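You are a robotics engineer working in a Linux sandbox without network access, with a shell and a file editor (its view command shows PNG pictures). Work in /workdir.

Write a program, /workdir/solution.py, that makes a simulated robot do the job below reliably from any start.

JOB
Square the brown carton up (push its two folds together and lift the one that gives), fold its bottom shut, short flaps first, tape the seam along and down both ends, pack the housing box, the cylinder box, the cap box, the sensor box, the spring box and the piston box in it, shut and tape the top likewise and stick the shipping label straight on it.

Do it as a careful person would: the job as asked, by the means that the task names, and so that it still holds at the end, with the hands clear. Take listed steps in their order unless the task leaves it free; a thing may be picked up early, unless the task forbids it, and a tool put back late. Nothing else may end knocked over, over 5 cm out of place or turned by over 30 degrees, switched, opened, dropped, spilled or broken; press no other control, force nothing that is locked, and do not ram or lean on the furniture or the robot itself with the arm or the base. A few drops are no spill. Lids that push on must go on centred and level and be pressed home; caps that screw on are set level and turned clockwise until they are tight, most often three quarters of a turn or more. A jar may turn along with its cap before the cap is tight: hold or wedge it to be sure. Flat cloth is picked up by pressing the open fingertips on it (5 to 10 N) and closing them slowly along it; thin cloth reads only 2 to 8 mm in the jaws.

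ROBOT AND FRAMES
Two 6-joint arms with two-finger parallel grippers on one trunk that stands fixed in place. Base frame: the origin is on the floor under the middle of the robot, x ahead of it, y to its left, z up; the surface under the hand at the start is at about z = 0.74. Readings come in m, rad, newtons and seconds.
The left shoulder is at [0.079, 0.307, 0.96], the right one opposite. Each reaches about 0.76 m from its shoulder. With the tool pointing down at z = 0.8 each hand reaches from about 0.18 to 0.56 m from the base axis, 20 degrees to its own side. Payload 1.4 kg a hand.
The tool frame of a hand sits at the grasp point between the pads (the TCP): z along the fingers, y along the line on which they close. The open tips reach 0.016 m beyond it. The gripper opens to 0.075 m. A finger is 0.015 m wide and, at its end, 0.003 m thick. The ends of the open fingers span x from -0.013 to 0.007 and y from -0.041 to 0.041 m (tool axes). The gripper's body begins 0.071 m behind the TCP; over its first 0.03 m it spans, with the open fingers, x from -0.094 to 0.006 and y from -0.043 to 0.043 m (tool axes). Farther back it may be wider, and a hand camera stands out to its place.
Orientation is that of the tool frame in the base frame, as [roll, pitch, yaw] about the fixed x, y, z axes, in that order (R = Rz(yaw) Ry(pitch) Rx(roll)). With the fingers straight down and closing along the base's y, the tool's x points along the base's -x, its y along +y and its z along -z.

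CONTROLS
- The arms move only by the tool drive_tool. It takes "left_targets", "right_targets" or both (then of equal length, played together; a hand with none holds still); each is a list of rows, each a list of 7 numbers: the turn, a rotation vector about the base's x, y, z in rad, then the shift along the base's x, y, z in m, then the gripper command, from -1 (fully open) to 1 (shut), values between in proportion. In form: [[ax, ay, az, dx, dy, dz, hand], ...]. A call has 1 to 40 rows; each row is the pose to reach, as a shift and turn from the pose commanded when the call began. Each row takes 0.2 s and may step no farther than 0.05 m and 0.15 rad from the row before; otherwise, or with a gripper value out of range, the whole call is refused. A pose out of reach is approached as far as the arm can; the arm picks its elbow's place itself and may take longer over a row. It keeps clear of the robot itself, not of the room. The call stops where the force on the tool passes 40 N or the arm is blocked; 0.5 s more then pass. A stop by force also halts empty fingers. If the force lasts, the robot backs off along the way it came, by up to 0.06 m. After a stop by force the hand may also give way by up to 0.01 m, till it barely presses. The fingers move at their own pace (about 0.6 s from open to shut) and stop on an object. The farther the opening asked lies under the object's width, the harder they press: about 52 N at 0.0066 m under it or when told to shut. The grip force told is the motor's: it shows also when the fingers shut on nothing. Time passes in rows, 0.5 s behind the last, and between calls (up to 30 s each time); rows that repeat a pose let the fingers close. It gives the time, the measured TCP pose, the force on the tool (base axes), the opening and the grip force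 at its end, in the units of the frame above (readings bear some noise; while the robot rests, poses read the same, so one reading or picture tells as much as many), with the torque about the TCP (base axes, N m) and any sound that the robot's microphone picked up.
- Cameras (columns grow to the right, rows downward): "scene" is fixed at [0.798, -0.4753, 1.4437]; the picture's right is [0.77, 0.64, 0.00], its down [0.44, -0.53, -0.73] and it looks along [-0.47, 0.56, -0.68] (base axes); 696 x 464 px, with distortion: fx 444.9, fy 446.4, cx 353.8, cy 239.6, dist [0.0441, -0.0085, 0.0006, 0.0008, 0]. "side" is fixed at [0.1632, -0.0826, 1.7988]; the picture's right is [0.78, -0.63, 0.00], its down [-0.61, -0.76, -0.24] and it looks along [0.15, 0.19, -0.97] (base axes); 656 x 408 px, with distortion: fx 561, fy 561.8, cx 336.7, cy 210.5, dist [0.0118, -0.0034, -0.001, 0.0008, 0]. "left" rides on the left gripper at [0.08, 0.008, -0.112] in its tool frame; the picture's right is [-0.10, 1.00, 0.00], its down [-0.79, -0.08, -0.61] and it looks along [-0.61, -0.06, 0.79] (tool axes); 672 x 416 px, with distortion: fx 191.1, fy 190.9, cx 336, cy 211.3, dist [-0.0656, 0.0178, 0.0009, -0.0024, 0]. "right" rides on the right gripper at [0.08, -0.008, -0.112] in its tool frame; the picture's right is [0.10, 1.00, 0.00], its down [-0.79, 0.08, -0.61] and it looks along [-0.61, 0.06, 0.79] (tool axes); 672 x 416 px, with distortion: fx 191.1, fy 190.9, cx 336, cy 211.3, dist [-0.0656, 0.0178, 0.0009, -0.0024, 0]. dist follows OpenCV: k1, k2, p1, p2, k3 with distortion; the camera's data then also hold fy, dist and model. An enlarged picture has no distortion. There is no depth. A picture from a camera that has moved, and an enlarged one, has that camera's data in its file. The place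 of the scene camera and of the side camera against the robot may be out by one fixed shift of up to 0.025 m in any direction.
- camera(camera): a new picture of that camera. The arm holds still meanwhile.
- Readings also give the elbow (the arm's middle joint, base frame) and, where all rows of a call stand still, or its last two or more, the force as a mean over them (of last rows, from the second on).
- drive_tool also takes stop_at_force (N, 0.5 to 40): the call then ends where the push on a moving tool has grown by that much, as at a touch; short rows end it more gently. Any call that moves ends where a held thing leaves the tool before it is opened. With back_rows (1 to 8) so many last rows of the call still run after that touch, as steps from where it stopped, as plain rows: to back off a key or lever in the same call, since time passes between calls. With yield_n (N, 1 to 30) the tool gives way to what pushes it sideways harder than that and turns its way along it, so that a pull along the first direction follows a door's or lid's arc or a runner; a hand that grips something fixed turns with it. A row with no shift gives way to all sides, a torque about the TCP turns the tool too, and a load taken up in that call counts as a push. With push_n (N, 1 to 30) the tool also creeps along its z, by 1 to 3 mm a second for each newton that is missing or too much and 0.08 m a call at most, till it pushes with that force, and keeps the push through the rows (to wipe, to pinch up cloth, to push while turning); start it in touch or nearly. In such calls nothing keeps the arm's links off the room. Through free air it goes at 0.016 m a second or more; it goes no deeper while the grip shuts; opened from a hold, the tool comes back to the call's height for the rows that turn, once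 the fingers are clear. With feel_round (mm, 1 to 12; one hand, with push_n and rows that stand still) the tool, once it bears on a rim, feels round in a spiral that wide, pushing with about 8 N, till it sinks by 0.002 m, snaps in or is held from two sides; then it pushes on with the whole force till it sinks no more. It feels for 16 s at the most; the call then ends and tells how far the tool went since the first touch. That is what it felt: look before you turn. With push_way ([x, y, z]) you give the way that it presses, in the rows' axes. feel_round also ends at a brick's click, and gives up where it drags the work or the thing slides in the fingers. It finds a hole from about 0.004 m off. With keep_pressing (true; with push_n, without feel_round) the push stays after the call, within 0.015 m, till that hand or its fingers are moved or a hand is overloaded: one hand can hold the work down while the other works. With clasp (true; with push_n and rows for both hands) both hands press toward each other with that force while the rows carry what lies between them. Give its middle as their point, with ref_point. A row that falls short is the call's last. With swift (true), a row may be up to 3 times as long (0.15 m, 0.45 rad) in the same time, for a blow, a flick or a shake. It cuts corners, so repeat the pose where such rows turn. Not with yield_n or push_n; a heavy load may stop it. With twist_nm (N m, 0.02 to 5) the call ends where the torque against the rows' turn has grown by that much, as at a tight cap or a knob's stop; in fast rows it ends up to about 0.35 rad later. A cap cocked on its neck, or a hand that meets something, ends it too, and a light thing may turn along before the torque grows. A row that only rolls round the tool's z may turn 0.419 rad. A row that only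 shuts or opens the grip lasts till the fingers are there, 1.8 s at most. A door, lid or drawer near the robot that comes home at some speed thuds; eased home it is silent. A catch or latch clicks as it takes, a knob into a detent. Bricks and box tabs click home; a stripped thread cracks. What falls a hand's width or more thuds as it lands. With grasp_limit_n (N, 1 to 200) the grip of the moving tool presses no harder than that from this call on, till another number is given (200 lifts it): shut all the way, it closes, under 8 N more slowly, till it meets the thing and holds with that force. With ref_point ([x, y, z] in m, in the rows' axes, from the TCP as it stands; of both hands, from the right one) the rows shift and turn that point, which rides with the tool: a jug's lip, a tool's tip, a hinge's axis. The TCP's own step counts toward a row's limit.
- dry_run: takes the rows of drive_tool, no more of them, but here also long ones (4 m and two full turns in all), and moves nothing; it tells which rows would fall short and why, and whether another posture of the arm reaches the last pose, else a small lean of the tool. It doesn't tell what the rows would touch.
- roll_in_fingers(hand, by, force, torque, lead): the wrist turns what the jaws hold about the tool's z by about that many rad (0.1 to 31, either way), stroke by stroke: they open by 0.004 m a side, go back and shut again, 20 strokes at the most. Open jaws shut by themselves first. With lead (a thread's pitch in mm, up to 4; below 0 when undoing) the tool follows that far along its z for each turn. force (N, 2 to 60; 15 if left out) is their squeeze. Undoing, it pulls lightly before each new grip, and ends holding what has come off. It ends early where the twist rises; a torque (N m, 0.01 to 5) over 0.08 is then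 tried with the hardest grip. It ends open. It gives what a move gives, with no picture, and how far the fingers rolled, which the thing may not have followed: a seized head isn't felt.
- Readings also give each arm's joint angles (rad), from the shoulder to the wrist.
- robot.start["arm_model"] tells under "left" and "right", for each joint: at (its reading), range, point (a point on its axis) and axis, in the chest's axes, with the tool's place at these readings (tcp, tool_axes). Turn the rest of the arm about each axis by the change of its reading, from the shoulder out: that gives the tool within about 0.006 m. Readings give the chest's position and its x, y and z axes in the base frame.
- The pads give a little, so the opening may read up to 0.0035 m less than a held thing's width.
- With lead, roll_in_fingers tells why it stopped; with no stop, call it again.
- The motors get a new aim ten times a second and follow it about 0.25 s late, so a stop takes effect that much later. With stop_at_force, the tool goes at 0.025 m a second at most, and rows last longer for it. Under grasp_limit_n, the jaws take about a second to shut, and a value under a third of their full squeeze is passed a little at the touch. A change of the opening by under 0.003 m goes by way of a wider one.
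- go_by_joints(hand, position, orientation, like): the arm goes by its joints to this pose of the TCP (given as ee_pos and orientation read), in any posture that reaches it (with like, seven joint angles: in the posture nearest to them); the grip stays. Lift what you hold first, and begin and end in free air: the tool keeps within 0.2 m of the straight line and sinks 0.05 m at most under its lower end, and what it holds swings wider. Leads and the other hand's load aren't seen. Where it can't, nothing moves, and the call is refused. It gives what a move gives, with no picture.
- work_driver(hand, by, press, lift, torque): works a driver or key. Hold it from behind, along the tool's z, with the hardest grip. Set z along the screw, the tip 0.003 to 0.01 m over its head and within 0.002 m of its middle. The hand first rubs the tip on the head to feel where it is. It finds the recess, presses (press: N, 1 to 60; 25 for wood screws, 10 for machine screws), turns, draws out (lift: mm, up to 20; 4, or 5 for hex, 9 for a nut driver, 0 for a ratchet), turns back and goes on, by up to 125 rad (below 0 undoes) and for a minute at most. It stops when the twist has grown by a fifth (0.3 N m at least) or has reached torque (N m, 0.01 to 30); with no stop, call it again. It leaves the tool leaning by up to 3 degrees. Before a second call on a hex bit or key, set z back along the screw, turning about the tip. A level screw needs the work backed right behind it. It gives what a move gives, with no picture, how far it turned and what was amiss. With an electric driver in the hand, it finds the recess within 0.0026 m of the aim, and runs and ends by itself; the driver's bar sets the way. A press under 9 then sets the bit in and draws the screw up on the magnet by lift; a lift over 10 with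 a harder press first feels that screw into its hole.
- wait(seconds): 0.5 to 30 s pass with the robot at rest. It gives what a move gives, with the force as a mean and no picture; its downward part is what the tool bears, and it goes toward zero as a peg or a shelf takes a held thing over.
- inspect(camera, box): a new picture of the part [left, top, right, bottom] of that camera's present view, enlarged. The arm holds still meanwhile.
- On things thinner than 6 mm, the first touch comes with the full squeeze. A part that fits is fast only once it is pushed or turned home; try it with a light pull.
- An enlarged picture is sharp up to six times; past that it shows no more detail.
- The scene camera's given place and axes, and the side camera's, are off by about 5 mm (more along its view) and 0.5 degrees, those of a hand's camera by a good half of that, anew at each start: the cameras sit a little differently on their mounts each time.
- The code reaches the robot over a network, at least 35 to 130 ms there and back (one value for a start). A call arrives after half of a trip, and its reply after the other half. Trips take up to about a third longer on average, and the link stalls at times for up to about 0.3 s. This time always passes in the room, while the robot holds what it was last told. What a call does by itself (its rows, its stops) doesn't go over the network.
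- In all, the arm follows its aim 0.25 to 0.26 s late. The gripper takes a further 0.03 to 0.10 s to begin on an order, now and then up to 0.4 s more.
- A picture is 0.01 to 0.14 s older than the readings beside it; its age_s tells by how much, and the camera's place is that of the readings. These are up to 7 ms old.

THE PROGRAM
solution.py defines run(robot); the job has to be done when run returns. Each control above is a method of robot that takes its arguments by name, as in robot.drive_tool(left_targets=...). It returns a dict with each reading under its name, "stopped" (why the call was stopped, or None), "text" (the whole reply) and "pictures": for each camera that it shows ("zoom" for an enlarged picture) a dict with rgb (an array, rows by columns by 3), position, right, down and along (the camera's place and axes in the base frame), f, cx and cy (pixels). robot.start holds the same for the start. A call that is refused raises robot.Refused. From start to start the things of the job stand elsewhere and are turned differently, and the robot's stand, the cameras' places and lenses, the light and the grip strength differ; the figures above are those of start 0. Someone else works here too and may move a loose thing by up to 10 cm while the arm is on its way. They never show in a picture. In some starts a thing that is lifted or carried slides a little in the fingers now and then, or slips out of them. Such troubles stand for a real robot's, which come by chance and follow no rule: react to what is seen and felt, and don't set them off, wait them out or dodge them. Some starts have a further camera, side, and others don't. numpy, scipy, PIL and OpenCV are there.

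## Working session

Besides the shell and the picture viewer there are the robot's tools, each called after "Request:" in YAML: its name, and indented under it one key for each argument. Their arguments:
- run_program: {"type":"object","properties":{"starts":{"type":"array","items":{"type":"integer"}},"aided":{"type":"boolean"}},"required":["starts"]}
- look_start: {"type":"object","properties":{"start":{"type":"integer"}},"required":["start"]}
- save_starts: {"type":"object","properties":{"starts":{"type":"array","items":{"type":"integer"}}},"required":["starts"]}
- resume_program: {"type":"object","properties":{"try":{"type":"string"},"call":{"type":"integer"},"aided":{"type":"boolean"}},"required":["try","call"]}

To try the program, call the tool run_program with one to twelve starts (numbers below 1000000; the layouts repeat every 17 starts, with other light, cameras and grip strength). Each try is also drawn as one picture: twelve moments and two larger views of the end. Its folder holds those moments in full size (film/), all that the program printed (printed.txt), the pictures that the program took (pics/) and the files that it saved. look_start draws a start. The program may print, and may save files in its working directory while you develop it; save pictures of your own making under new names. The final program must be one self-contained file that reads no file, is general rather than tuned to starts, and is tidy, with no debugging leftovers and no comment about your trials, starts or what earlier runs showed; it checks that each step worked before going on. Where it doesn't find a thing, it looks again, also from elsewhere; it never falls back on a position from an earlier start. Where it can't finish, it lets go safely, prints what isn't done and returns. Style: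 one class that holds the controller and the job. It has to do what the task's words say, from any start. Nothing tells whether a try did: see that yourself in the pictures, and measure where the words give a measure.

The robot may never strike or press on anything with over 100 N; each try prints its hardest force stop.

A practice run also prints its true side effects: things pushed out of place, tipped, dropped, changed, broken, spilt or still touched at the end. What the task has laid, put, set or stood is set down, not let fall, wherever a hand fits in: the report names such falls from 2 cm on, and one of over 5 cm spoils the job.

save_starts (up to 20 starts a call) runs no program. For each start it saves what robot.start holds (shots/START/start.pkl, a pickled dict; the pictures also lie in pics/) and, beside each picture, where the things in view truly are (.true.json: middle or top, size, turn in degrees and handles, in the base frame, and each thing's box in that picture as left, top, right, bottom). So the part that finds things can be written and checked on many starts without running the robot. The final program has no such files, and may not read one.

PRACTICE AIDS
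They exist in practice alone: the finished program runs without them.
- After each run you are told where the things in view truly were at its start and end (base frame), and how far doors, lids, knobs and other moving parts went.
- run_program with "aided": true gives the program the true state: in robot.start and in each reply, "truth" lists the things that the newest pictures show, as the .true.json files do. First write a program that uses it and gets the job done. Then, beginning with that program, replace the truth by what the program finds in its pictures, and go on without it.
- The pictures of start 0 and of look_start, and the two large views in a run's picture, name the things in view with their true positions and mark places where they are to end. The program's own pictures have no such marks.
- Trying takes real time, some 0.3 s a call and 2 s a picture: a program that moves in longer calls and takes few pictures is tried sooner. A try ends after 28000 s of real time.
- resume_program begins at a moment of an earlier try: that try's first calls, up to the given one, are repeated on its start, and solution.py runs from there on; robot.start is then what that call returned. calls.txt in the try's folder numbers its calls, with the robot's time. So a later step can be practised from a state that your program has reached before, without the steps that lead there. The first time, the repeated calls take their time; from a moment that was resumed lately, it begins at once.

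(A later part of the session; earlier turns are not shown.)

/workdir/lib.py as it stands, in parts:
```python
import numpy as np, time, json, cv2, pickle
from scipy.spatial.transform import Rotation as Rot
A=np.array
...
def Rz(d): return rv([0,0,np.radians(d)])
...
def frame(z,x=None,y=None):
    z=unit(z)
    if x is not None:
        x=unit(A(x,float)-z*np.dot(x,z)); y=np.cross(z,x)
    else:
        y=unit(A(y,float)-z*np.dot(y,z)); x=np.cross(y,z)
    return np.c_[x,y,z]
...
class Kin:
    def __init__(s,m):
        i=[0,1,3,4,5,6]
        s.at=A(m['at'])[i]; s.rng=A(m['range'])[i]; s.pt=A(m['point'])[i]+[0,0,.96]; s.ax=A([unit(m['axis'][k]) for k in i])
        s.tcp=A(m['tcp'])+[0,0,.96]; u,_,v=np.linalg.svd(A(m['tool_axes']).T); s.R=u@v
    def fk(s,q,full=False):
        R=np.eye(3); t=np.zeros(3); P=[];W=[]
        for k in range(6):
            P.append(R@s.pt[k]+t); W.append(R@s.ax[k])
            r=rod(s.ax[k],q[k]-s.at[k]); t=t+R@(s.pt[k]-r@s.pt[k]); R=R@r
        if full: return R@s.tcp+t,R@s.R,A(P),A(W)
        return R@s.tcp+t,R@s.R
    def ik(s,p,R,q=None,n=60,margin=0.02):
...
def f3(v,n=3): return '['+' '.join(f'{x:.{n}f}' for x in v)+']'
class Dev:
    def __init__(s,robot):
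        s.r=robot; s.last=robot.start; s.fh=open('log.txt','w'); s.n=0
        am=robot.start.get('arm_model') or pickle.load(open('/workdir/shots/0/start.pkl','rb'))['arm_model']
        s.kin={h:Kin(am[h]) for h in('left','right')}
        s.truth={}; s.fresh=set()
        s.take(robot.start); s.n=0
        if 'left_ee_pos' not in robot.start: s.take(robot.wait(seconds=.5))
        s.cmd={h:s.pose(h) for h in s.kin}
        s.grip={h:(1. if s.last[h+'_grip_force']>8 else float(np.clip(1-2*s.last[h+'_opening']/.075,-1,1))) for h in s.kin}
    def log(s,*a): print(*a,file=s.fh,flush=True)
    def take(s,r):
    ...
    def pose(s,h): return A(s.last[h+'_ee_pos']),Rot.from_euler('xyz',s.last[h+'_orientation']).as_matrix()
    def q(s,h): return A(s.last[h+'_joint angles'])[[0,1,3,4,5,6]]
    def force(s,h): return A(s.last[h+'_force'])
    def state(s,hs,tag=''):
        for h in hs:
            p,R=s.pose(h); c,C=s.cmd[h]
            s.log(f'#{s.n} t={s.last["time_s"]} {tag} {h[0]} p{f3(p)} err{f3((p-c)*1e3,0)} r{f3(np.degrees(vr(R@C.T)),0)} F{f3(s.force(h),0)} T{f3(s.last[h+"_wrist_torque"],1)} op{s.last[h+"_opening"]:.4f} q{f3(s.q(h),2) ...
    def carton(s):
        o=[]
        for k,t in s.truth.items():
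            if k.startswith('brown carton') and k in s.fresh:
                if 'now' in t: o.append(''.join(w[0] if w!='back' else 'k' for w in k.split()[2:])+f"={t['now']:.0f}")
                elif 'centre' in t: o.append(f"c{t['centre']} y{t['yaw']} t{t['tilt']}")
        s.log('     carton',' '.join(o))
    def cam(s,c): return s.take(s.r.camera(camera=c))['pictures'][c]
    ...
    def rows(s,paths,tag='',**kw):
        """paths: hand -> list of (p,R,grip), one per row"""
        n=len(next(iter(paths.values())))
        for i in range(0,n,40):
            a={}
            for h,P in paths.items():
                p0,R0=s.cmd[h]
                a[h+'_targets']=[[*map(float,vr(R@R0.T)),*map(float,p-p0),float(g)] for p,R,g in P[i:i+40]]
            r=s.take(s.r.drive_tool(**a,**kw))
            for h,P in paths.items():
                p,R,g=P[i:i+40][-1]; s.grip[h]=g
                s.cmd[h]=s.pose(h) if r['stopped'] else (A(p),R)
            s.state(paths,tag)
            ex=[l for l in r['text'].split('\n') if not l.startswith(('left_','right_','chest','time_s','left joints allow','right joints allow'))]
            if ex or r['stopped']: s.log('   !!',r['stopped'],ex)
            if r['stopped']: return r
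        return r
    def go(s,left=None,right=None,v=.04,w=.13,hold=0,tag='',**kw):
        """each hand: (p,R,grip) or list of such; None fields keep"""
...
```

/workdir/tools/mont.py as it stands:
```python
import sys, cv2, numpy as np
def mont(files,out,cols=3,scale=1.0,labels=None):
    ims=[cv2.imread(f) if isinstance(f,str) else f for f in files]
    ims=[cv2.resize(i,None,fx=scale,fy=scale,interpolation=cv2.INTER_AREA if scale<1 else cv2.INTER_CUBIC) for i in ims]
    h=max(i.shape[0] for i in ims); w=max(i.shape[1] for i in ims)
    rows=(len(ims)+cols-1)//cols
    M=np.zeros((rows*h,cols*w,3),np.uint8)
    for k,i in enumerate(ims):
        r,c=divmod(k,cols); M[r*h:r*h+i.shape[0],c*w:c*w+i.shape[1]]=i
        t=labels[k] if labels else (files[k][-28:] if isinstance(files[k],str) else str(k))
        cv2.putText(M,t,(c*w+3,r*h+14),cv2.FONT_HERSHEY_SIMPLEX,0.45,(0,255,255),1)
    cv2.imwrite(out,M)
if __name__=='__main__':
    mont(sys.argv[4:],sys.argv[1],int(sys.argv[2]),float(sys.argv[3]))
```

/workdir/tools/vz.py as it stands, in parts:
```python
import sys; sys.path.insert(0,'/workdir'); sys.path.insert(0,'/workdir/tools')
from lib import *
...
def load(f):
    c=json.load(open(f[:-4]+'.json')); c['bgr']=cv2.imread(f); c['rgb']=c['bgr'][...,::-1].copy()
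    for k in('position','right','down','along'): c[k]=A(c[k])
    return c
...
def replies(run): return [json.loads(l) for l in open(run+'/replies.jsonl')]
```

View /workdir/v/a.png

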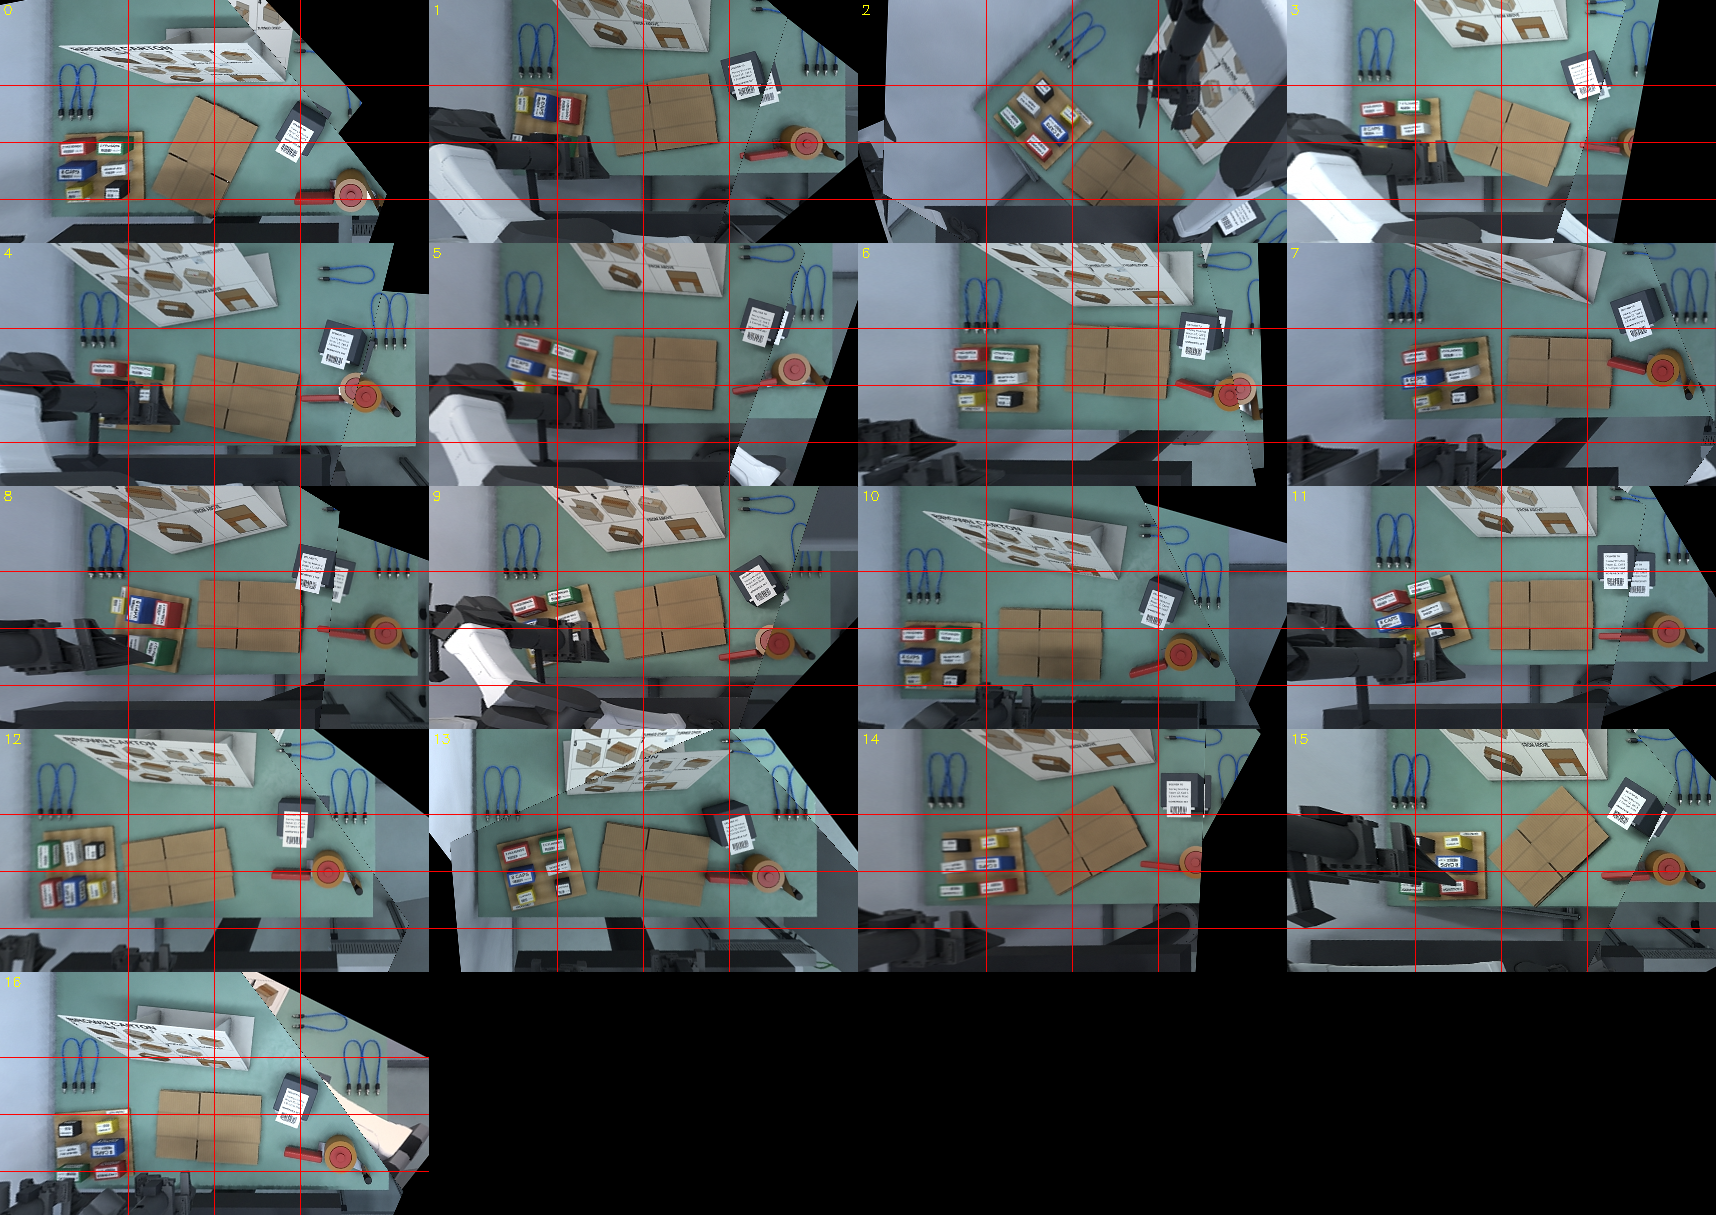

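```bash
cd /workdir
python3 - <<'E'
import re
s=open('/workdir/lib.py').read()
s=s.replace("""                p,R,g=P[i:i+40][-1]; s.grip[h]=g
""","""                m=re.search(r'out of reach.*?rows? (\\d+)',r['text'])
                p,R,g=P[i:i+40][int(m[1])-1 if m else -1]; s.grip[h]=g
""").replace("import numpy as np, time","import re, numpy as np, time").replace("            if r['stopped']: return r\n","            if r['stopped'] or m: return r\n")
open('/workdir/lib.py','w').write(s)
E
cat > solution.py <<'E'
import sys; sys.path.insert(0,'/workdir')
from lib import *
def run(robot):
    d=Dev(robot)
    c=A(d.truth['brown carton']['centre']); c[2]=.74; u=Rz(d.truth['brown carton']['yaw'])[:,0]
    a=c-.11*u; b=c+.26*u
    l=np.radians(20)
    RL=frame(-Z*np.cos(l)+u*np.sin(l),x=u); RR=frame(-Z*np.cos(l)-u*np.sin(l),x=-u)
    tip=A([.007,0,.016])
    pl=a-.02*u-RL@tip; pr=b+.02*u-RR@tip
    d.go(left=[(pl+.15*Z,RL,-.5),(pl+.03*Z,)],right=[(pr+.15*Z,RR,-.5),(pr+.03*Z,)],hold=2)
    d.cam('scene'); d.carton()
    for z in(.02,.015,.01,.006,.003,0):
        d.go(left=(pl+z*Z,),right=(pr+z*Z,),hold=2,tag=f'z{z}')
    d.cam('left');d.cam('right');d.cam('scene')
    for s in (.01,.02,.024,.028,.032,.036,.04,.045,.05):
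        r=d.go(left=(pl+s*u+.002*Z,),right=(pr-s*u+.002*Z,),hold=2,tag=f's{s}'); d.carton()
        if r['stopped']: break
    d.cam('scene')
E
```

```text
(no output)
```

Request:
run_program:
  starts: [16]
  aided: true

```text
start 16: the program ran to its end; ended at 13 s after 13 calls; force stops 3, the hardest at 47 N; side effects: pk label is still touched; picture: runs/004_start16/film.png
truly, at the start (base frame, m): brown carton middle [0.367, 0.103, 0.742], turned -93.0 degrees; housing box middle [0.218, 0.363, 0.763], turned 96.0 degrees; brown carton inside top [0.328, 0.105, 0.818], turned -93.0 degrees; cylinder box middle [0.209, 0.492, 0.765], turned 91.0 degrees; cap box middle [0.298, 0.369, 0.766], turned 93.0 degrees; sensor box middle [0.288, 0.498, 0.761], turned 97.0 degrees; spring box middle [0.371, 0.374, 0.762], turned 98.0 degrees; piston box middle [0.361, 0.504, 0.763], turned 92.0 degrees; shipping label middle [0.454, -0.276, 0.815], turned -110.0 degrees; brown carton back bottom flap middle [0.275, -0.042, 0.751], turned to 0.0 degrees (shut 90.0, open 0.0); brown carton back wall middle [0.359, -0.047, 0.751], turned to 178.0 degrees (shut 90.0, open 0.0); brown carton front bottom flap middle [0.284, 0.107, 0.742], turned to 0.0 degrees (shut 90.0, open 0.0); brown carton left bottom flap middle [0.289, 0.142, 0.748], turned to 0.0 degrees (shut 90.0, open 0.0); order board middle [0.298, 0.437, 0.744], turned 94.0 degrees; brown carton left wall middle [0.369, 0.138, 0.748], turned to 2.0 degrees (shut 90.0, open 0.0); brown carton back top flap middle [0.443, -0.052, 0.751], turned to 0.0 degrees (shut 90.0, open 0.0)
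truly, at the end (base frame, m): brown carton middle [0.367, 0.103, 0.742], turned -93.0 degrees; housing box middle [0.218, 0.363, 0.763], turned 96.0 degrees; brown carton inside top [0.328, 0.105, 0.818], turned -93.0 degrees; cylinder box middle [0.209, 0.492, 0.765], turned 91.0 degrees; cap box middle [0.298, 0.369, 0.766], turned 93.0 degrees; sensor box middle [0.288, 0.498, 0.761], turned 97.0 degrees; spring box middle [0.371, 0.374, 0.762], turned 98.0 degrees; piston box middle [0.361, 0.504, 0.763], turned 92.0 degrees; shipping label middle [0.455, -0.276, 0.815], turned -110.0 degrees; brown carton left wall middle [0.369, 0.138, 0.748], turned to 2.0 degrees (shut 90.0, open 0.0); brown carton left top flap middle [0.449, 0.133, 0.748], turned to 0.0 degrees (shut 90.0, open 0.0); brown carton left bottom flap middle [0.289, 0.142, 0.748], turned to 0.0 degrees (shut 90.0, open 0.0); brown carton back wall middle [0.359, -0.047, 0.751], turned to 178.0 degrees (shut 90.0, open 0.0); brown carton front top flap middle [0.451, 0.098, 0.742], turned to 0.0 degrees (shut 90.0, open 0.0); label feeder middle [0.479, -0.285, 0.777], turned -110.0 degrees; brown carton front bottom flap middle [0.284, 0.107, 0.742], turned to 0.0 degrees (shut 90.0, open 0.0)
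truly, parts that move: brown carton back bottom flap turns from 90 (shut) to 0 (open) degrees: 0 at the start, 0 to 0 on the way, 0 at the end; brown carton back wall turns from 90 (shut) to 0 (open) degrees: 178 at the start, 178 to 178 on the way, 178 at the end; brown carton front bottom flap turns from 90 (shut) to 0 (open) degrees: 0 at the start, 0 to 0 on the way, 0 at the end; brown carton left bottom flap turns from 90 (shut) to 0 (open) degrees: 0 at the start, 0 to 0 on the way, 0 at the end; brown carton left wall turns from 90 (shut) to 0 (open) degrees: 2 at the start, 2 to 2 on the way, 2 at the end; brown carton back top flap turns from 90 (shut) to 0 (open) degrees: 0 at the start, 0 to 0 on the way, 0 at the end; brown carton left top flap turns from 90 (shut) to 0 (open) degrees: 0 at the start, 0 to 0 on the way, 0 at the end; brown carton front top flap turns from 90 (shut) to 0 (open) degrees: 0 at the start, 0 to 0 on the way, 0 at the end
```

```bash
cd /workdir; cat > tools/last.sh <<'E'
#!/bin/bash
# last.sh cols scale : log + montage of last run
cd /workdir; R=$(ls -d runs/* | tail -1); echo $R; cut -c1-${3:-170} $R/log.txt; tail -8 $R/printed.txt | cut -c1-300
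python3 tools/mont.py v/a.png ${1:-3} ${2:-0.8} $(ls $R/pics/*.png | grep -v /000_)
E
chmod +x tools/last.sh; tools/last.sh
```

```text
runs/004_start16
#1 t=4.1  l p[0.377 0.246 0.790] err[0 0 0] r[0 0 0] F[0 0 -1] T[-0.0 -0.0 -0.0] op0.0562 q[-0.13 0.53 2.08 0.59 1.23 1.37]
#1 t=4.1  r p[0.354 -0.189 0.795] err[0 0 0] r[0 0 0] F[-0 0 2] T[-0.1 0.0 -0.1] op0.0559 q[0.05 0.40 2.28 0.41 1.23 1.67]
   !! stopped in row 18 (right hand): the force on the tool passed its limit at 40 N (the readings are from after the stop); the commanded pose is now the measured one ['
     carton c[0.367, 0.103, 0.742] y-93.0 t0 kw=178 lbf=0 lw=2 ktf=0 ltf=0 ftf=0
#3 t=5.4 z0.02 l p[0.377 0.246 0.777] err[2 1 4] r[0 -1 -0] F[1 -0 0] T[0.0 0.0 0.0] op0.0562 q[-0.13 0.56 2.10 0.53 1.23 1.37]
#3 t=5.4 z0.02 r p[0.355 -0.188 0.793] err[3 0 20] r[0 -1 0] F[-8 1 21] T[-2.3 -1.1 -0.9] op0.0553 q[0.05 0.40 2.30 0.38 1.23 1.67]
   !! None ['stops so far: 1, the hardest at 40 N']
#4 t=6.6 z0.015 l p[0.376 0.246 0.772] err[2 1 4] r[-0 -0 0] F[1 -0 1] T[0.0 0.0 -0.0] op0.0562 q[-0.13 0.58 2.10 0.52 1.23 1.37]
#4 t=6.6 z0.015 r p[0.355 -0.189 0.792] err[4 0 25] r[0 -1 -0] F[-11 1 26] T[-3.0 -1.2 -1.1] op0.0552 q[0.05 0.40 2.30 0.38 1.23 1.67]
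   !! None ['stops so far: 1, the hardest at 40 N']
#5 t=7.8 z0.01 l p[0.376 0.246 0.766] err[2 1 4] r[-0 -0 -0] F[-1 -0 0] T[-0.0 0.0 -0.0] op0.0562 q[-0.13 0.60 2.10 0.50 1.23 1.37]
#5 t=7.8 z0.01 r p[0.354 -0.189 0.790] err[3 0 27] r[-0 -1 -0] F[-11 0 29] T[-3.0 -1.2 -1.2] op0.0552 q[0.05 0.41 2.30 0.38 1.23 1.67]
   !! None ['stops so far: 1, the hardest at 40 N']
#6 t=9.0 z0.006 l p[0.377 0.245 0.762] err[2 0 4] r[0 -0 -0] F[0 0 0] T[0.0 0.0 -0.0] op0.0562 q[-0.13 0.61 2.10 0.48 1.23 1.37]
#6 t=9.0 z0.006 r p[0.354 -0.188 0.789] err[2 0 30] r[-0 -0 -0] F[-13 -1 32] T[-3.3 -1.4 -1.3] op0.0549 q[0.05 0.41 2.30 0.38 1.23 1.67]
   !! None ['stops so far: 1, the hardest at 40 N']
#7 t=10.2 z0.003 l p[0.377 0.245 0.758] err[2 0 3] r[0 -0 -0] F[-1 1 0] T[-0.0 0.0 -0.0] op0.0562 q[-0.13 0.62 2.10 0.47 1.23 1.37]
#7 t=10.2 z0.003 r p[0.354 -0.189 0.789] err[2 -0 33] r[-0 -1 -0] F[-14 0 36] T[-3.6 -1.6 -1.4] op0.0550 q[0.05 0.41 2.30 0.38 1.23 1.67]
   !! None ['stops so far: 1, the hardest at 40 N']
#8 t=11.2 z0 l p[0.376 0.246 0.759] err[0 0 0] r[0 0 0] F[0 -1 0] T[0.0 0.0 0.0] op0.0562 q[-0.13 0.62 2.10 0.47 1.23 1.37]
#8 t=11.2 z0 r p[0.354 -0.187 0.795] err[0 0 0] r[0 0 0] F[-2 -0 3] T[0.1 0.1 0.0] op0.0548 q[0.06 0.39 2.29 0.41 1.23 1.67]
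   !! stopped in row 2 (right hand): the force on the tool passed its limit at 43 N (the readings are from after the stop); the commanded pose is now the measured one ['s
#12 t=12.7 s0.01 l p[0.376 0.245 0.759] err[0 0 0] r[0 0 0] F[-2 0 2] T[0.0 0.0 0.0] op0.0562 q[-0.13 0.62 2.11 0.47 1.23 1.39]
#12 t=12.7 s0.01 r p[0.351 -0.188 0.791] err[0 0 0] r[0 0 0] F[-4 -0 7] T[-0.8 -0.5 -0.5] op0.0608 q[0.07 0.39 2.30 0.41 1.27 1.71]
   !! stopped in row 3 (right hand): the force on the tool passed its limit at 47 N (the readings are from after the stop); the commanded pose is now the measured one ['s
     carton c[0.367, 0.103, 0.742] y-93.0 t0 kw=178 fbf=0 lbf=0 lw=2 ltf=0 ftf=0
```

```bash
cd /workdir; sed -i "s/('left_','right_','chest','time_s',/('stops so far','left_','right_','chest','time_s',/; s/if ex or r\['stopped'\]: s.log('   !!',r\['stopped'\],ex)/if ex: s.log('   !!',ex)/" lib.py
cat > solution.py <<'E'
import sys; sys.path.insert(0,'/workdir')
from lib import *
def run(robot):
    d=Dev(robot)
    c=A(d.truth['brown carton']['centre']); c[2]=.74; u=Rz(d.truth['brown carton']['yaw'])[:,0]
    a=c-.11*u; b=c+.26*u
    l=np.radians(15)
    RL=frame(-Z*np.cos(l)+u*np.sin(l),y=-u); RR=frame(-Z*np.cos(l)-u*np.sin(l),y=-u)
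    tip=A([0,0,.016])
    pl=a-.02*u-RL@tip; pr=b+.02*u-RR@tip
    d.go(left=[(pl+.15*Z,RL,1),(pl+.03*Z,)],right=[(pr+.15*Z,RR,1),(pr+.03*Z,)],hold=2)
    for z in(.01,.005,0,-.004,-.008):
        d.go(left=(pl+z*Z,),right=(pr+z*Z,),hold=2,tag=f'z{z}')
    d.cam('left');d.cam('right');d.cam('scene')
    for s in (.01,.016,.02,.024,.028,.032,.036,.04,.045,.05):
        r=d.go(left=(pl+s*u-.003*Z,),right=(pr-s*u-.003*Z,),hold=2,tag=f's{s}'); d.carton()
        if r['stopped']: break
    d.cam('scene')
E
```

```text
(no output)
```

Request:
run_program:
  starts: [10]
  aided: true

```text
start 10: the program ran to its end; ended at 20 s after 20 calls; force stops 0; side effects: pk carton is still touched; pk carton back is still touched; pk carton left is still touched; picture: runs/005_start10/film.png
truly, at the start (base frame, m): brown carton middle [0.342, 0.166, 0.742], turned -91.0 degrees; housing box middle [0.381, 0.54, 0.763], turned -89.0 degrees; brown carton inside top [0.303, 0.167, 0.818], turned -91.0 degrees; cylinder box middle [0.379, 0.41, 0.765], turned -94.0 degrees; cap box middle [0.301, 0.542, 0.766], turned -92.0 degrees; sensor box middle [0.299, 0.412, 0.761], turned -88.0 degrees; spring box middle [0.228, 0.543, 0.762], turned -87.0 degrees; piston box middle [0.226, 0.413, 0.763], turned -93.0 degrees; shipping label middle [0.48, -0.303, 0.815], turned -110.0 degrees; brown carton back bottom flap middle [0.255, 0.018, 0.751], turned to 0.0 degrees (shut 90.0, open 0.0); brown carton back wall middle [0.339, 0.016, 0.751], turned to 178.0 degrees (shut 90.0, open 0.0); brown carton front bottom flap middle [0.259, 0.168, 0.742], turned to 0.1 degrees (shut 90.0, open 0.0); brown carton back top flap middle [0.423, 0.014, 0.751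], turned to 0.0 degrees (shut 90.0, open 0.0); brown carton left bottom flap middle [0.263, 0.203, 0.748], turned to 0.0 degrees (shut 90.0, open 0.0); brown carton left wall middle [0.343, 0.201, 0.748], turned to 2.0 degrees (shut 90.0, open 0.0); brown carton front top flap middle [0.426, 0.164, 0.742], turned to 0.1 degrees (shut 90.0, open 0.0)
truly, at the end (base frame, m): brown carton middle [0.343, 0.161, 0.742], turned -92.0 degrees; housing box middle [0.381, 0.54, 0.763], turned -89.0 degrees; brown carton inside top [0.303, 0.162, 0.818], turned -92.0 degrees; cylinder box middle [0.379, 0.41, 0.765], turned -94.0 degrees; cap box middle [0.301, 0.542, 0.766], turned -92.0 degrees; sensor box middle [0.299, 0.412, 0.761], turned -88.0 degrees; spring box middle [0.228, 0.543, 0.762], turned -87.0 degrees; piston box middle [0.226, 0.413, 0.763], turned -93.0 degrees; shipping label middle [0.48, -0.303, 0.815], turned -110.0 degrees; brown carton right wall middle [0.338, -0.024, 0.744], turned to 2.0 degrees (shut 90.0, open 0.0); brown carton left wall middle [0.344, 0.196, 0.748], turned to 2.0 degrees (shut 90.0, open 0.0); brown carton left bottom flap middle [0.264, 0.199, 0.748], turned to 0.0 degrees (shut 90.0, open 0.0); brown carton left top flap middle [0.424, 0.194, 0.748], turned to 0.0 degrees (shut 90.0, open 0.0); brown carton back wall middle [0.339, 0.012, 0.751], turned to 178.0 degrees (shut 90.0, open 0.0); brown carton right bottom flap middle [0.258, -0.021, 0.744], turned to -0.0 degrees (shut 90.0, open 0.0); brown carton back top flap middle [0.423, 0.009, 0.751], turned to 0.0 degrees (shut 90.0, open 0.0)
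truly, parts that move: brown carton back bottom flap turns from 90 (shut) to 0 (open) degrees: 0 at the start, 0 to 0 on the way, 0 at the end; brown carton back wall turns from 90 (shut) to 0 (open) degrees: 178 at the start, 178 to 178 on the way, 178 at the end; brown carton front bottom flap turns from 90 (shut) to 0 (open) degrees: 0.1 at the start, 0.1 to 0.1 on the way, 0.1 at the end; brown carton back top flap turns from 90 (shut) to 0 (open) degrees: 0 at the start, 0 to 0 on the way, 0 at the end; brown carton left bottom flap turns from 90 (shut) to 0 (open) degrees: 0 at the start, 0 to 0 on the way, 0 at the end; brown carton left wall turns from 90 (shut) to 0 (open) degrees: 2 at the start, 2 to 2 on the way, 2 at the end; brown carton front top flap turns from 90 (shut) to 0 (open) degrees: 0.1 at the start, 0.1 to 0.1 on the way, 0.1 at the end; brown carton left top flap turns from 90 (shut) to 0 (open) degrees: 0 at the start, 0 to 0 on the way, 0 at the end
```

```bash
cd /workdir; tools/last.sh 2 1 100
```

```text
runs/005_start10
#1 t=2.6  l p[0.345 0.302 0.786] err[1 2 1] r[0 -0 -0] F[1 1 1] T[0.0 0.1 -0.0] op0.0000 q[-0.13 0.5
#1 t=2.6  r p[0.337 -0.117 0.789] err[-0 1 3] r[-0 -0 -0] F[0 1 0] T[-0.0 0.0 -0.0] op0.0000 q[0.41 
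#2 t=3.8 z0.01 l p[0.345 0.301 0.767] err[1 1 2] r[0 -0 -0] F[-0 0 0] T[0.0 0.0 0.0] op0.0000 q[-0.1
#2 t=3.8 z0.01 r p[0.336 -0.118 0.767] err[-1 0 2] r[-0 0 -0] F[-1 -0 0] T[-0.0 -0.0 -0.0] op0.0000 
#3 t=4.9 z0.005 l p[0.345 0.301 0.762] err[0 1 1] r[0 -0 -0] F[-0 -1 0] T[0.0 0.0 -0.0] op0.0000 q[-
#3 t=4.9 z0.005 r p[0.337 -0.117 0.762] err[0 1 2] r[-0 -0 -0] F[-0 0 -0] T[-0.0 0.0 0.0] op0.0000 q
#4 t=6.1 z0 l p[0.345 0.301 0.757] err[0 1 1] r[0 -0 -0] F[0 0 0] T[0.0 0.0 0.0] op0.0000 q[-0.13 0.
#4 t=6.1 z0 r p[0.338 -0.117 0.757] err[1 1 2] r[-0 -0 -0] F[-0 1 1] T[-0.0 0.1 -0.0] op0.0000 q[0.4
#5 t=7.3 z-0.004 l p[0.345 0.301 0.754] err[0 1 2] r[0 -0 -0] F[-1 0 2] T[0.1 -0.1 0.0] op0.0000 q[-
#5 t=7.3 z-0.004 r p[0.338 -0.117 0.756] err[1 1 5] r[-0 -0 -0] F[1 -0 3] T[-0.1 -0.0 -0.0] op0.0000
#6 t=8.4 z-0.008 l p[0.345 0.302 0.754] err[1 2 6] r[0 -0 -0] F[-1 -1 5] T[0.0 -0.0 -0.0] op0.0000 q
#6 t=8.4 z-0.008 r p[0.338 -0.117 0.756] err[1 1 9] r[0 -0 -0] F[-0 -2 5] T[-0.1 0.0 -0.0] op0.0000 
#10 t=9.8 s0.01 l p[0.344 0.295 0.754] err[0 5 2] r[0 -0 -0] F[1 1 -0] T[0.1 0.1 -0.1] op0.0000 q[-0
#10 t=9.8 s0.01 r p[0.337 -0.109 0.756] err[-1 -1 4] r[-0 0 -0] F[-1 -3 3] T[0.0 -0.1 0.0] op0.0000 
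     carton c[0.342, 0.166, 0.742] y-91.0 t0 kw=178 ktf=0 lbf=0 lw=2 ltf=0 rw=2 rbf=-0
#11 t=11.0 s0.016 l p[0.344 0.288 0.754] err[0 4 2] r[1 -0 -0] F[1 0 0] T[0.1 0.1 -0.0] op0.0000 q[-
#11 t=11.0 s0.016 r p[0.336 -0.109 0.756] err[-1 -7 4] r[-1 0 -0] F[-1 -3 4] T[0.0 -0.0 0.0] op0.000
     carton c[0.342, 0.166, 0.742] y-91.0 t0 kw=178 ktf=0 lbf=0 lw=2 ltf=0 rw=2 rbf=-0
#12 t=12.1 s0.02 l p[0.344 0.284 0.754] err[0 4 2] r[1 -0 -0] F[0 0 1] T[0.1 -0.0 0.0] op0.0000 q[-0
#12 t=12.1 s0.02 r p[0.336 -0.108 0.756] err[-1 -10 4] r[-1 0 -0] F[-1 -4 5] T[0.1 -0.1 0.1] op0.000
     carton c[0.342, 0.166, 0.742] y-91.0 t0 kw=178 fbf=0 lbf=0 lw=2 ltf=0 rw=2 rbf=-0
#13 t=13.3 s0.024 l p[0.344 0.283 0.754] err[0 7 2] r[1 0 0] F[2 2 1] T[-0.1 0.0 -0.0] op0.0000 q[-0
#13 t=13.3 s0.024 r p[0.337 -0.108 0.757] err[-1 -14 4] r[-2 0 -0] F[-2 -6 6] T[0.0 -0.1 0.1] op0.00
     carton c[0.342, 0.166, 0.742] y-91.0 t0 kw=178 fbf=0 lbf=0 lw=2 ltf=0 rw=2 rbf=-0
#14 t=14.5 s0.028 l p[0.345 0.282 0.754] err[1 10 2] r[1 0 1] F[1 5 4] T[-0.1 -0.1 -0.0] op0.0000 q[
#14 t=14.5 s0.028 r p[0.337 -0.107 0.757] err[-1 -17 4] r[-3 1 -0] F[-1 -8 6] T[0.1 -0.1 0.1] op0.00
     carton c[0.342, 0.166, 0.742] y-91.0 t0 kw=178 fbf=0 lbf=0 lw=2 ltf=0 rw=2 rbf=-0
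#15 t=15.7 s0.032 l p[0.345 0.281 0.754] err[1 13 2] r[2 0 0] F[-0 4 2] T[0.0 -0.0 -0.0] op0.0000 q[
#15 t=15.7 s0.032 r p[0.336 -0.107 0.757] err[-1 -21 4] r[-4 1 -0] F[-0 -7 7] T[-0.0 -0.1 0.1] op0.0
     carton c[0.342, 0.166, 0.742] y-91.0 t0 kw=178 fbf=0 lbf=0 lw=2 ltf=0 rw=2 rbf=-0
#16 t=16.8 s0.036 l p[0.345 0.279 0.754] err[2 15 2] r[3 -0 0] F[0 6 3] T[-0.0 -0.1 0.0] op0.0000 q[
#16 t=16.8 s0.036 r p[0.336 -0.103 0.757] err[-1 -21 4] r[-4 1 -0] F[-0 -7 6] T[-0.2 0.1 0.1] op0.00
     carton c[0.342, 0.166, 0.742] y-91.0 t0 kw=178 fbf=0 lbf=0 lw=2 ltf=0 rw=2 rbf=-0
#17 t=18.0 s0.04 l p[0.346 0.275 0.754] err[2 15 2] r[3 -0 0] F[1 5 2] T[0.0 0.1 0.0] op0.0000 q[-0.
#17 t=18.0 s0.04 r p[0.336 -0.102 0.757] err[-1 -24 4] r[-5 1 -0] F[1 -8 7] T[0.1 -0.0 0.1] op0.0000
     carton c[0.343, 0.161, 0.742] y-92.0 t0 kw=178 ktf=0 lbf=0 lw=2 ltf=0 rw=2 rbf=-0
#18 t=19.2 s0.045 l p[0.346 0.274 0.754] err[2 19 2] r[4 -0 0] F[1 7 3] T[-0.1 0.0 -0.1] op0.0000 q[
#18 t=19.2 s0.045 r p[0.336 -0.102 0.757] err[-2 -29 4] r[-5 1 -0] F[-1 -10 8] T[0.1 -0.0 0.1] op0.0
     carton c[0.343, 0.161, 0.742] y-92.0 t0 kw=178 ktf=0 lbf=0 lw=2 ltf=0 rw=2 rbf=-0
#19 t=20.3 s0.05 l p[0.346 0.274 0.754] err[3 24 2] r[5 -0 -0] F[2 8 4] T[-0.1 -0.1 -0.1] op0.0000 q
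#19 t=20.3 s0.05 r p[0.336 -0.102 0.757] err[-2 -34 5] r[-6 1 -0] F[0 -11 9] T[0.1 -0.1 0.1] op0.000
     carton c[0.343, 0.161, 0.742] y-92.0 t0 kw=178 ktf=0 lbf=0 lw=2 ltf=0 rw=2 rbf=-0
```

```bash
cd /workdir; python3 - <<'E'
s=open('/workdir/lib.py').read()
s=s.replace("def __init__(s,robot):\n        s.r=robot","def __init__(s,robot,res=None):\n        s.mem={}; s.r=robot")
s=s.replace("    def log(s,*a)","""        if res:
            import glob
            S=pickle.load(open(glob.glob(f'/workdir/runs/{res[0]:03d}_*/state.pkl')[0],'rb')); s.hist={k:v for k,v in S.items() if k<=res[1]}
            s.cmd,s.grip,tr,s.mem=pickle.loads(S[max(s.hist)]); s.truth={**tr,**s.truth}; s.n+=res[1]
        else: s.hist={}
    def save(s):
        s.hist[s.n]=pickle.dumps((s.cmd,s.grip,s.truth,s.mem)); pickle.dump(s.hist,open('state.pkl','wb'))
    def log(s,*a)""")
s=s.replace("    def state(s,hs,tag=''):\n","    def state(s,hs,tag=''):\n        s.save()\n")
open('/workdir/lib.py','w').write(s)
E
cat > solution.py <<'E'
import sys; sys.path.insert(0,'/workdir')
from lib import *
def run(robot):
    d=Dev(robot)
    c=A(d.truth['brown carton']['centre']); c[2]=.74; u=Rz(d.truth['brown carton']['yaw'])[:,0]
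    a=c-.11*u; b=c+.26*u
    l=np.radians(20)
    RL=frame(-Z*np.cos(l)+u*np.sin(l),y=-u); RR=frame(-Z*np.cos(l)-u*np.sin(l),y=-u)
    tip=A([0,0,.016])
    pl=a-.02*u-RL@tip; pr=b+.02*u-RR@tip
    d.go(left=[(pl+.15*Z,RL,1),(pl+.02*Z,)],right=[(pr+.15*Z,RR,1),(pr+.02*Z,)])
    d.go(left=(pl-.004*Z,),right=(pr-.003*Z,),v=.005)
    d.cam('side')
    d.go(left=(pl+.045*u-.004*Z,),right=(pr-.045*u-.003*Z,),v=.005)
    for t in (3,6,10,15,20,30,40,50,60,70,80,90):
        t=np.radians(t)
        r=d.go(right=(pr-.045*u-.003*Z+.15*(np.sin(t)*Z+(np.cos(t)-1)*u),),left=(None,),v=.005,tag=f't{np.degrees(t):.0f}'); d.carton()
        if r['stopped']: break
    d.cam('scene');d.carton()
E
```

```text
(no output)
```

Request:
run_program:
  starts: [10]
  aided: true

```text
start 10: the program ran to its end; ended at 24 s after 17 calls; force stops 0; side effects: pk carton right is still touched; pk carton back is still touched; pk carton left is still touched; picture: runs/006_start10/film.png
truly, at the start (base frame, m): brown carton middle [0.342, 0.166, 0.742], turned -91.0 degrees; housing box middle [0.381, 0.54, 0.763], turned -89.0 degrees; brown carton inside top [0.303, 0.167, 0.818], turned -91.0 degrees; cylinder box middle [0.379, 0.41, 0.765], turned -94.0 degrees; cap box middle [0.301, 0.542, 0.766], turned -92.0 degrees; sensor box middle [0.299, 0.412, 0.761], turned -88.0 degrees; spring box middle [0.228, 0.543, 0.762], turned -87.0 degrees; piston box middle [0.226, 0.413, 0.763], turned -93.0 degrees; shipping label middle [0.48, -0.303, 0.815], turned -110.0 degrees; brown carton back bottom flap middle [0.255, 0.018, 0.751], turned to 0.0 degrees (shut 90.0, open 0.0); brown carton back wall middle [0.339, 0.016, 0.751], turned to 178.0 degrees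 (shut 90.0, open 0.0); brown carton front bottom flap middle [0.259, 0.168, 0.742], turned to 0.1 degrees (shut 90.0, open 0.0); brown carton back top flap middle [0.423, 0.014, 0.751], turned to 0.0 degrees (shut 90.0, open 0.0); brown carton left bottom flap middle [0.263, 0.203, 0.748], turned to 0.0 degrees (shut 90.0, open 0.0); brown carton left wall middle [0.343, 0.201, 0.748], turned to 2.0 degrees (shut 90.0, open 0.0); brown carton front top flap middle [0.426, 0.164, 0.742], turned to 0.1 degrees (shut 90.0, open 0.0)
truly, at the end (base frame, m): brown carton middle [0.333, 0.164, 0.786], turned -97.0 degrees; housing box middle [0.381, 0.54, 0.763], turned -89.0 degrees; brown carton inside top [0.299, 0.199, 0.857], turned -97.0 degrees; cylinder box middle [0.379, 0.41, 0.765], turned -94.0 degrees; cap box middle [0.301, 0.542, 0.766], turned -92.0 degrees; sensor box middle [0.299, 0.412, 0.761], turned -88.0 degrees; spring box middle [0.228, 0.543, 0.762], turned -87.0 degrees; piston box middle [0.226, 0.413, 0.763], turned -93.0 degrees; shipping label middle [0.48, -0.303, 0.815], turned -110.0 degrees; brown carton left wall middle [0.338, 0.198, 0.778], turned to 2.0 degrees (shut 90.0, open 0.0); brown carton right wall middle [0.312, -0.004, 0.861], turned to 2.0 degrees (shut 90.0, open 0.0); brown carton left top flap middle [0.417, 0.188, 0.777], turned to 0.0 degrees (shut 90.0, open 0.0); brown carton right top flap middle [0.391, -0.014, 0.86], turned to -0.0 degrees (shut 90.0, open 0.0); brown carton left bottom flap middle [0.258, 0.209, 0.779], turned to 0.0 degrees (shut 90.0, open 0.0); brown carton back wall middle [0.316, 0.031, 0.853], turned to 178.0 degrees (shut 90.0, open 0.0); brown carton right bottom flap middle [0.232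, 0.007, 0.862], turned to -0.0 degrees (shut 90.0, open 0.0)
truly, parts that move: brown carton back bottom flap turns from 90 (shut) to 0 (open) degrees: 0 at the start, 0 to 0 on the way, 0 at the end; brown carton back wall turns from 90 (shut) to 0 (open) degrees: 178 at the start, 178 to 178 on the way, 178 at the end; brown carton front bottom flap turns from 90 (shut) to 0 (open) degrees: 0.1 at the start, 0.1 to 0.1 on the way, 0.1 at the end; brown carton back top flap turns from 90 (shut) to 0 (open) degrees: 0 at the start, 0 to 0 on the way, 0 at the end; brown carton left bottom flap turns from 90 (shut) to 0 (open) degrees: 0 at the start, 0 to 0 on the way, 0 at the end; brown carton left wall turns from 90 (shut) to 0 (open) degrees: 2 at the start, 2 to 2 on the way, 2 at the end; brown carton front top flap turns from 90 (shut) to 0 (open) degrees: 0.1 at the start, 0.1 to 0.1 on the way, 0.1 at the end; brown carton left top flap turns from 90 (shut) to 0 (open) degrees: 0 at the start, 0 to 0 on the way, 0 at the end
```

```bash
cd /workdir; tools/last.sh 2 1 85
```

```text
runs/006_start10
#1 t=2.4  l p[0.345 0.303 0.776] err[1 2 1] r[0 -1 -0] F[1 2 3] T[0.0 0.0 -0.1] op0.0
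#1 t=2.4  r p[0.337 -0.118 0.777] err[-0 2 2] r[-0 -0 -0] F[2 0 1] T[-0.1 0.1 -0.0] o
#2 t=3.9  l p[0.344 0.303 0.753] err[-0 2 2] r[0 -0 -0] F[-1 1 2] T[0.1 -0.1 -0.0] op
#2 t=3.9  r p[0.338 -0.119 0.756] err[1 1 4] r[-0 -0 -0] F[-3 0 3] T[-0.1 -0.1 -0.1] 
#4 t=6.4  l p[0.349 0.267 0.754] err[6 11 3] r[2 -1 0] F[2 3 3] T[0.1 -0.0 -0.0] op0.
#4 t=6.4  r p[0.337 -0.113 0.757] err[-1 -38 5] r[-8 1 -1] F[-0 -12 10] T[-0.1 0.0 0.
#5 t=7.3 t3 l p[0.349 0.267 0.754] err[6 11 3] r[2 -1 0] F[2 5 3] T[-0.1 0.0 -0.0] op
#5 t=7.3 t3 r p[0.337 -0.111 0.757] err[-1 -36 -3] r[-7 0 -1] F[-0 -10 3] T[0.0 -0.0 
     carton c[0.343, 0.153, 0.742] y-92.0 t0 kbf=0 kw=178 ktf=0 lbf=0 lw=2 ftf=0 ltf=
#6 t=8.3 t6 l p[0.349 0.267 0.754] err[6 11 3] r[2 -1 0] F[1 3 4] T[0.0 0.0 -0.0] op0
#6 t=8.3 t6 r p[0.332 -0.110 0.758] err[-6 -37 -10] r[-8 1 -0] F[1 -9 1] T[-0.0 -0.1 
     carton c[0.341, 0.153, 0.742] y-92.0 t0 kbf=0 kw=178 ktf=0 lbf=0 lw=2 ftf=0 ltf=
#7 t=9.5 t10 l p[0.349 0.267 0.754] err[6 11 3] r[2 -1 0] F[3 4 4] T[0.0 0.1 0.0] op0
#7 t=9.5 t10 r p[0.323 -0.110 0.761] err[-15 -38 -17] r[-9 3 0] F[0 -8 -2] T[-0.0 -0.
     carton c[0.338, 0.153, 0.743] y-94.0 t1 kbf=0 kw=178 ktf=0 lbf=0 lw=2 ftf=0 ltf=
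#8 t=10.7 t15 l p[0.349 0.267 0.754] err[6 11 3] r[2 -1 0] F[1 3 3] T[-0.0 0.0 -0.0] 
#8 t=10.7 t15 r p[0.322 -0.109 0.775] err[-16 -40 -16] r[-9 3 0] F[-0 -9 -1] T[-0.0 -
     carton c[0.338, 0.153, 0.747] y-94.0 t3 kbf=0 kw=178 ktf=0 lbf=0 lw=2 ftf=0 ltf=
#9 t=11.8 t20 l p[0.349 0.268 0.754] err[6 11 3] r[2 -1 0] F[3 5 3] T[-0.1 -0.0 0.0] 
#9 t=11.8 t20 r p[0.320 -0.108 0.787] err[-18 -43 -16] r[-10 4 0] F[-1 -10 -4] T[0.1 
     carton c[0.337, 0.153, 0.75] y-94.0 t4 kbf=0 kw=178 ktf=0 lbf=0 lw=2 ftf=0 ltf=0
#10 t=13.6 t30 l p[0.349 0.268 0.754] err[6 11 3] r[2 -1 0] F[1 4 3] T[-0.1 0.0 -0.0]
#10 t=13.6 t30 r p[0.318 -0.105 0.810] err[-20 -50 -17] r[-12 4 0] F[-0 -11 -1] T[-0.
     carton c[0.337, 0.154, 0.757] y-95.0 t8 kw=178 fbf=0 ktf=0 lbf=0 lw=2 ftf=0 ltf=
#11 t=15.4 t40 l p[0.349 0.268 0.754] err[6 11 3] r[2 -1 0] F[2 4 5] T[-0.1 0.1 -0.1]
#11 t=15.4 t40 r p[0.317 -0.100 0.831] err[-22 -61 -18] r[-14 5 0] F[-4 -16 1] T[-0.0
     carton c[0.336, 0.155, 0.763] y-95.0 t11 kw=178 fbf=0 ktf=0 lbf=0 lw=2 ftf=0 ltf
#12 t=17.1 t50 l p[0.349 0.268 0.754] err[6 11 3] r[2 -1 0] F[2 4 4] T[-0.2 0.0 0.0] 
#12 t=17.1 t50 r p[0.315 -0.094 0.850] err[-24 -73 -17] r[-17 6 -0] F[-7 -19 1] T[-0.
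     carton c[0.336, 0.157, 0.769] y-96.0 t14 kw=178 fbf=0 ktf=0 lbf=0 lw=2 ftf=0 ltf
#13 t=18.9 t60 l p[0.349 0.268 0.754] err[6 12 3] r[2 -1 0] F[1 5 3] T[-0.1 0.0 0.0] 
#13 t=18.9 t60 r p[0.311 -0.087 0.870] err[-28 -88 -12] r[-20 6 -0] F[-4 -18 5] T[-0.
     carton c[0.334, 0.158, 0.775] y-96.0 t17 kw=178 fbf=0 ktf=0 lbf=0 lw=2 ftf=0 ltf
#14 t=20.7 t70 l p[0.349 0.269 0.753] err[6 12 2] r[3 -1 0] F[0 6 5] T[-0.1 -0.0 0.0]
#14 t=20.7 t70 r p[0.309 -0.081 0.884] err[-31 -105 -9] r[-23 7 0] F[-5 -22 5] T[-0.1
     carton c[0.334, 0.16, 0.779] y-97.0 t20 kw=178 fbf=0 ktf=0 lbf=0 lw=2 ftf=0 ltf=
#15 t=22.4 t80 l p[0.349 0.269 0.753] err[6 13 2] r[3 -1 0] F[1 6 5] T[-0.1 -0.0 -0.0
#15 t=22.4 t80 r p[0.307 -0.074 0.897] err[-33 -123 -3] r[-27 8 0] F[-3 -24 7] T[-0.1
     carton c[0.333, 0.162, 0.783] y-97.0 t22 kw=178 fbf=0 ktf=0 lbf=0 lw=2 ftf=0 ltf
#16 t=24.2 t90 l p[0.350 0.270 0.753] err[6 13 2] r[3 -1 0] F[0 5 5] T[-0.2 -0.0 0.0]
#16 t=24.2 t90 r p[0.306 -0.068 0.907] err[-34 -143 5] r[-31 9 0] F[-6 -29 8] T[0.0 -
     carton c[0.333, 0.164, 0.786] y-97.0 t23 kw=178 fbf=0 ktf=0 lbf=0 lw=2 ftf=0 ltf
     carton c[0.333, 0.164, 0.786] y-97.0 t23 kw=178 lbf=0 lw=2 ltf=0 rw=2 rtf=-0 rbf
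```

```bash
cd /workdir; cat > tools/stiff.py <<'E'
import sys; sys.path.insert(0,'/workdir/tools')
from vz import *
am=pickle.load(open('/workdir/shots/0/start.pkl','rb'))['arm_model']
for R in sys.argv[1:]:
  S=pickle.load(open(R+'/state.pkl','rb')); rp={r['n']:r for r in replies(R)[1:]}
  for h in('right',):
    k=Kin(am[h])
    for n in S:
        if n not in rp: continue
        r=rp[n]; cmd=pickle.loads(S[n])[0][h]; q=A(r[h+'_joint angles'])[[0,1,3,4,5,6]]
        qc,e=k.ik(*cmd,q); p,M,P,W=k.fk(q,True)
        tau=np.cross(W,p-P)@A(r[h+'_force'])+W@A(r[h+'_wrist_torque'])
        print(n,f3(q-qc),f3(tau,2))
E
python3 tools/stiff.py runs/006_start10
```

```text
1 [0.007 -0.008 0.001 0.001 0.007 0.009] [-0.19 -0.48 -0.69 -0.24 -0.01 0.09]
2 [0.001 -0.013 -0.002 0.009 0.005 0.004] [0.57 -0.32 0.67 0.60 -0.33 0.08]
4 [-0.044 -0.039 0.007 0.111 0.108 -0.050] [-3.15 -2.02 0.73 1.52 1.25 -0.54]
5 [-0.041 -0.017 0.011 0.081 0.106 -0.045] [-2.72 0.03 1.48 1.13 1.25 -0.48]
6 [-0.034 0.002 0.014 0.074 0.113 -0.045] [-2.51 0.29 1.04 0.62 1.34 -0.51]
7 [-0.024 0.019 0.026 0.079 0.112 -0.038] [-1.98 1.10 1.57 0.70 1.24 -0.43]
8 [-0.027 0.017 0.028 0.089 0.111 -0.042] [-2.15 1.20 1.99 0.99 1.30 -0.44]
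9 [-0.031 0.018 0.025 0.105 0.112 -0.046] [-2.27 1.88 2.65 1.06 1.49 -0.56]
10 [-0.034 0.015 0.026 0.135 0.133 -0.051] [-2.80 1.06 2.30 1.35 1.67 -0.58]
11 [-0.039 0.013 0.034 0.167 0.157 -0.057] [-3.05 1.14 3.95 2.67 1.89 -0.77]
12 [-0.048 0.006 0.035 0.212 0.184 -0.064] [-3.33 1.37 5.16 3.67 2.10 -0.89]
13 [-0.053 -0.011 0.044 0.268 0.210 -0.067] [-3.79 -0.17 3.40 3.35 2.09 -0.74]
14 [-0.063 -0.017 0.044 0.335 0.240 -0.078] [-4.40 -0.32 4.27 4.32 2.48 -0.88]
15 [-0.070 -0.027 0.046 0.409 0.269 -0.080] [-5.25 -1.10 3.69 4.46 2.77 -0.87]
16 [-0.081 -0.039 0.048 0.482 0.298 -0.087] [-6.05 -1.43 4.84 5.95 3.04 -1.00]
```

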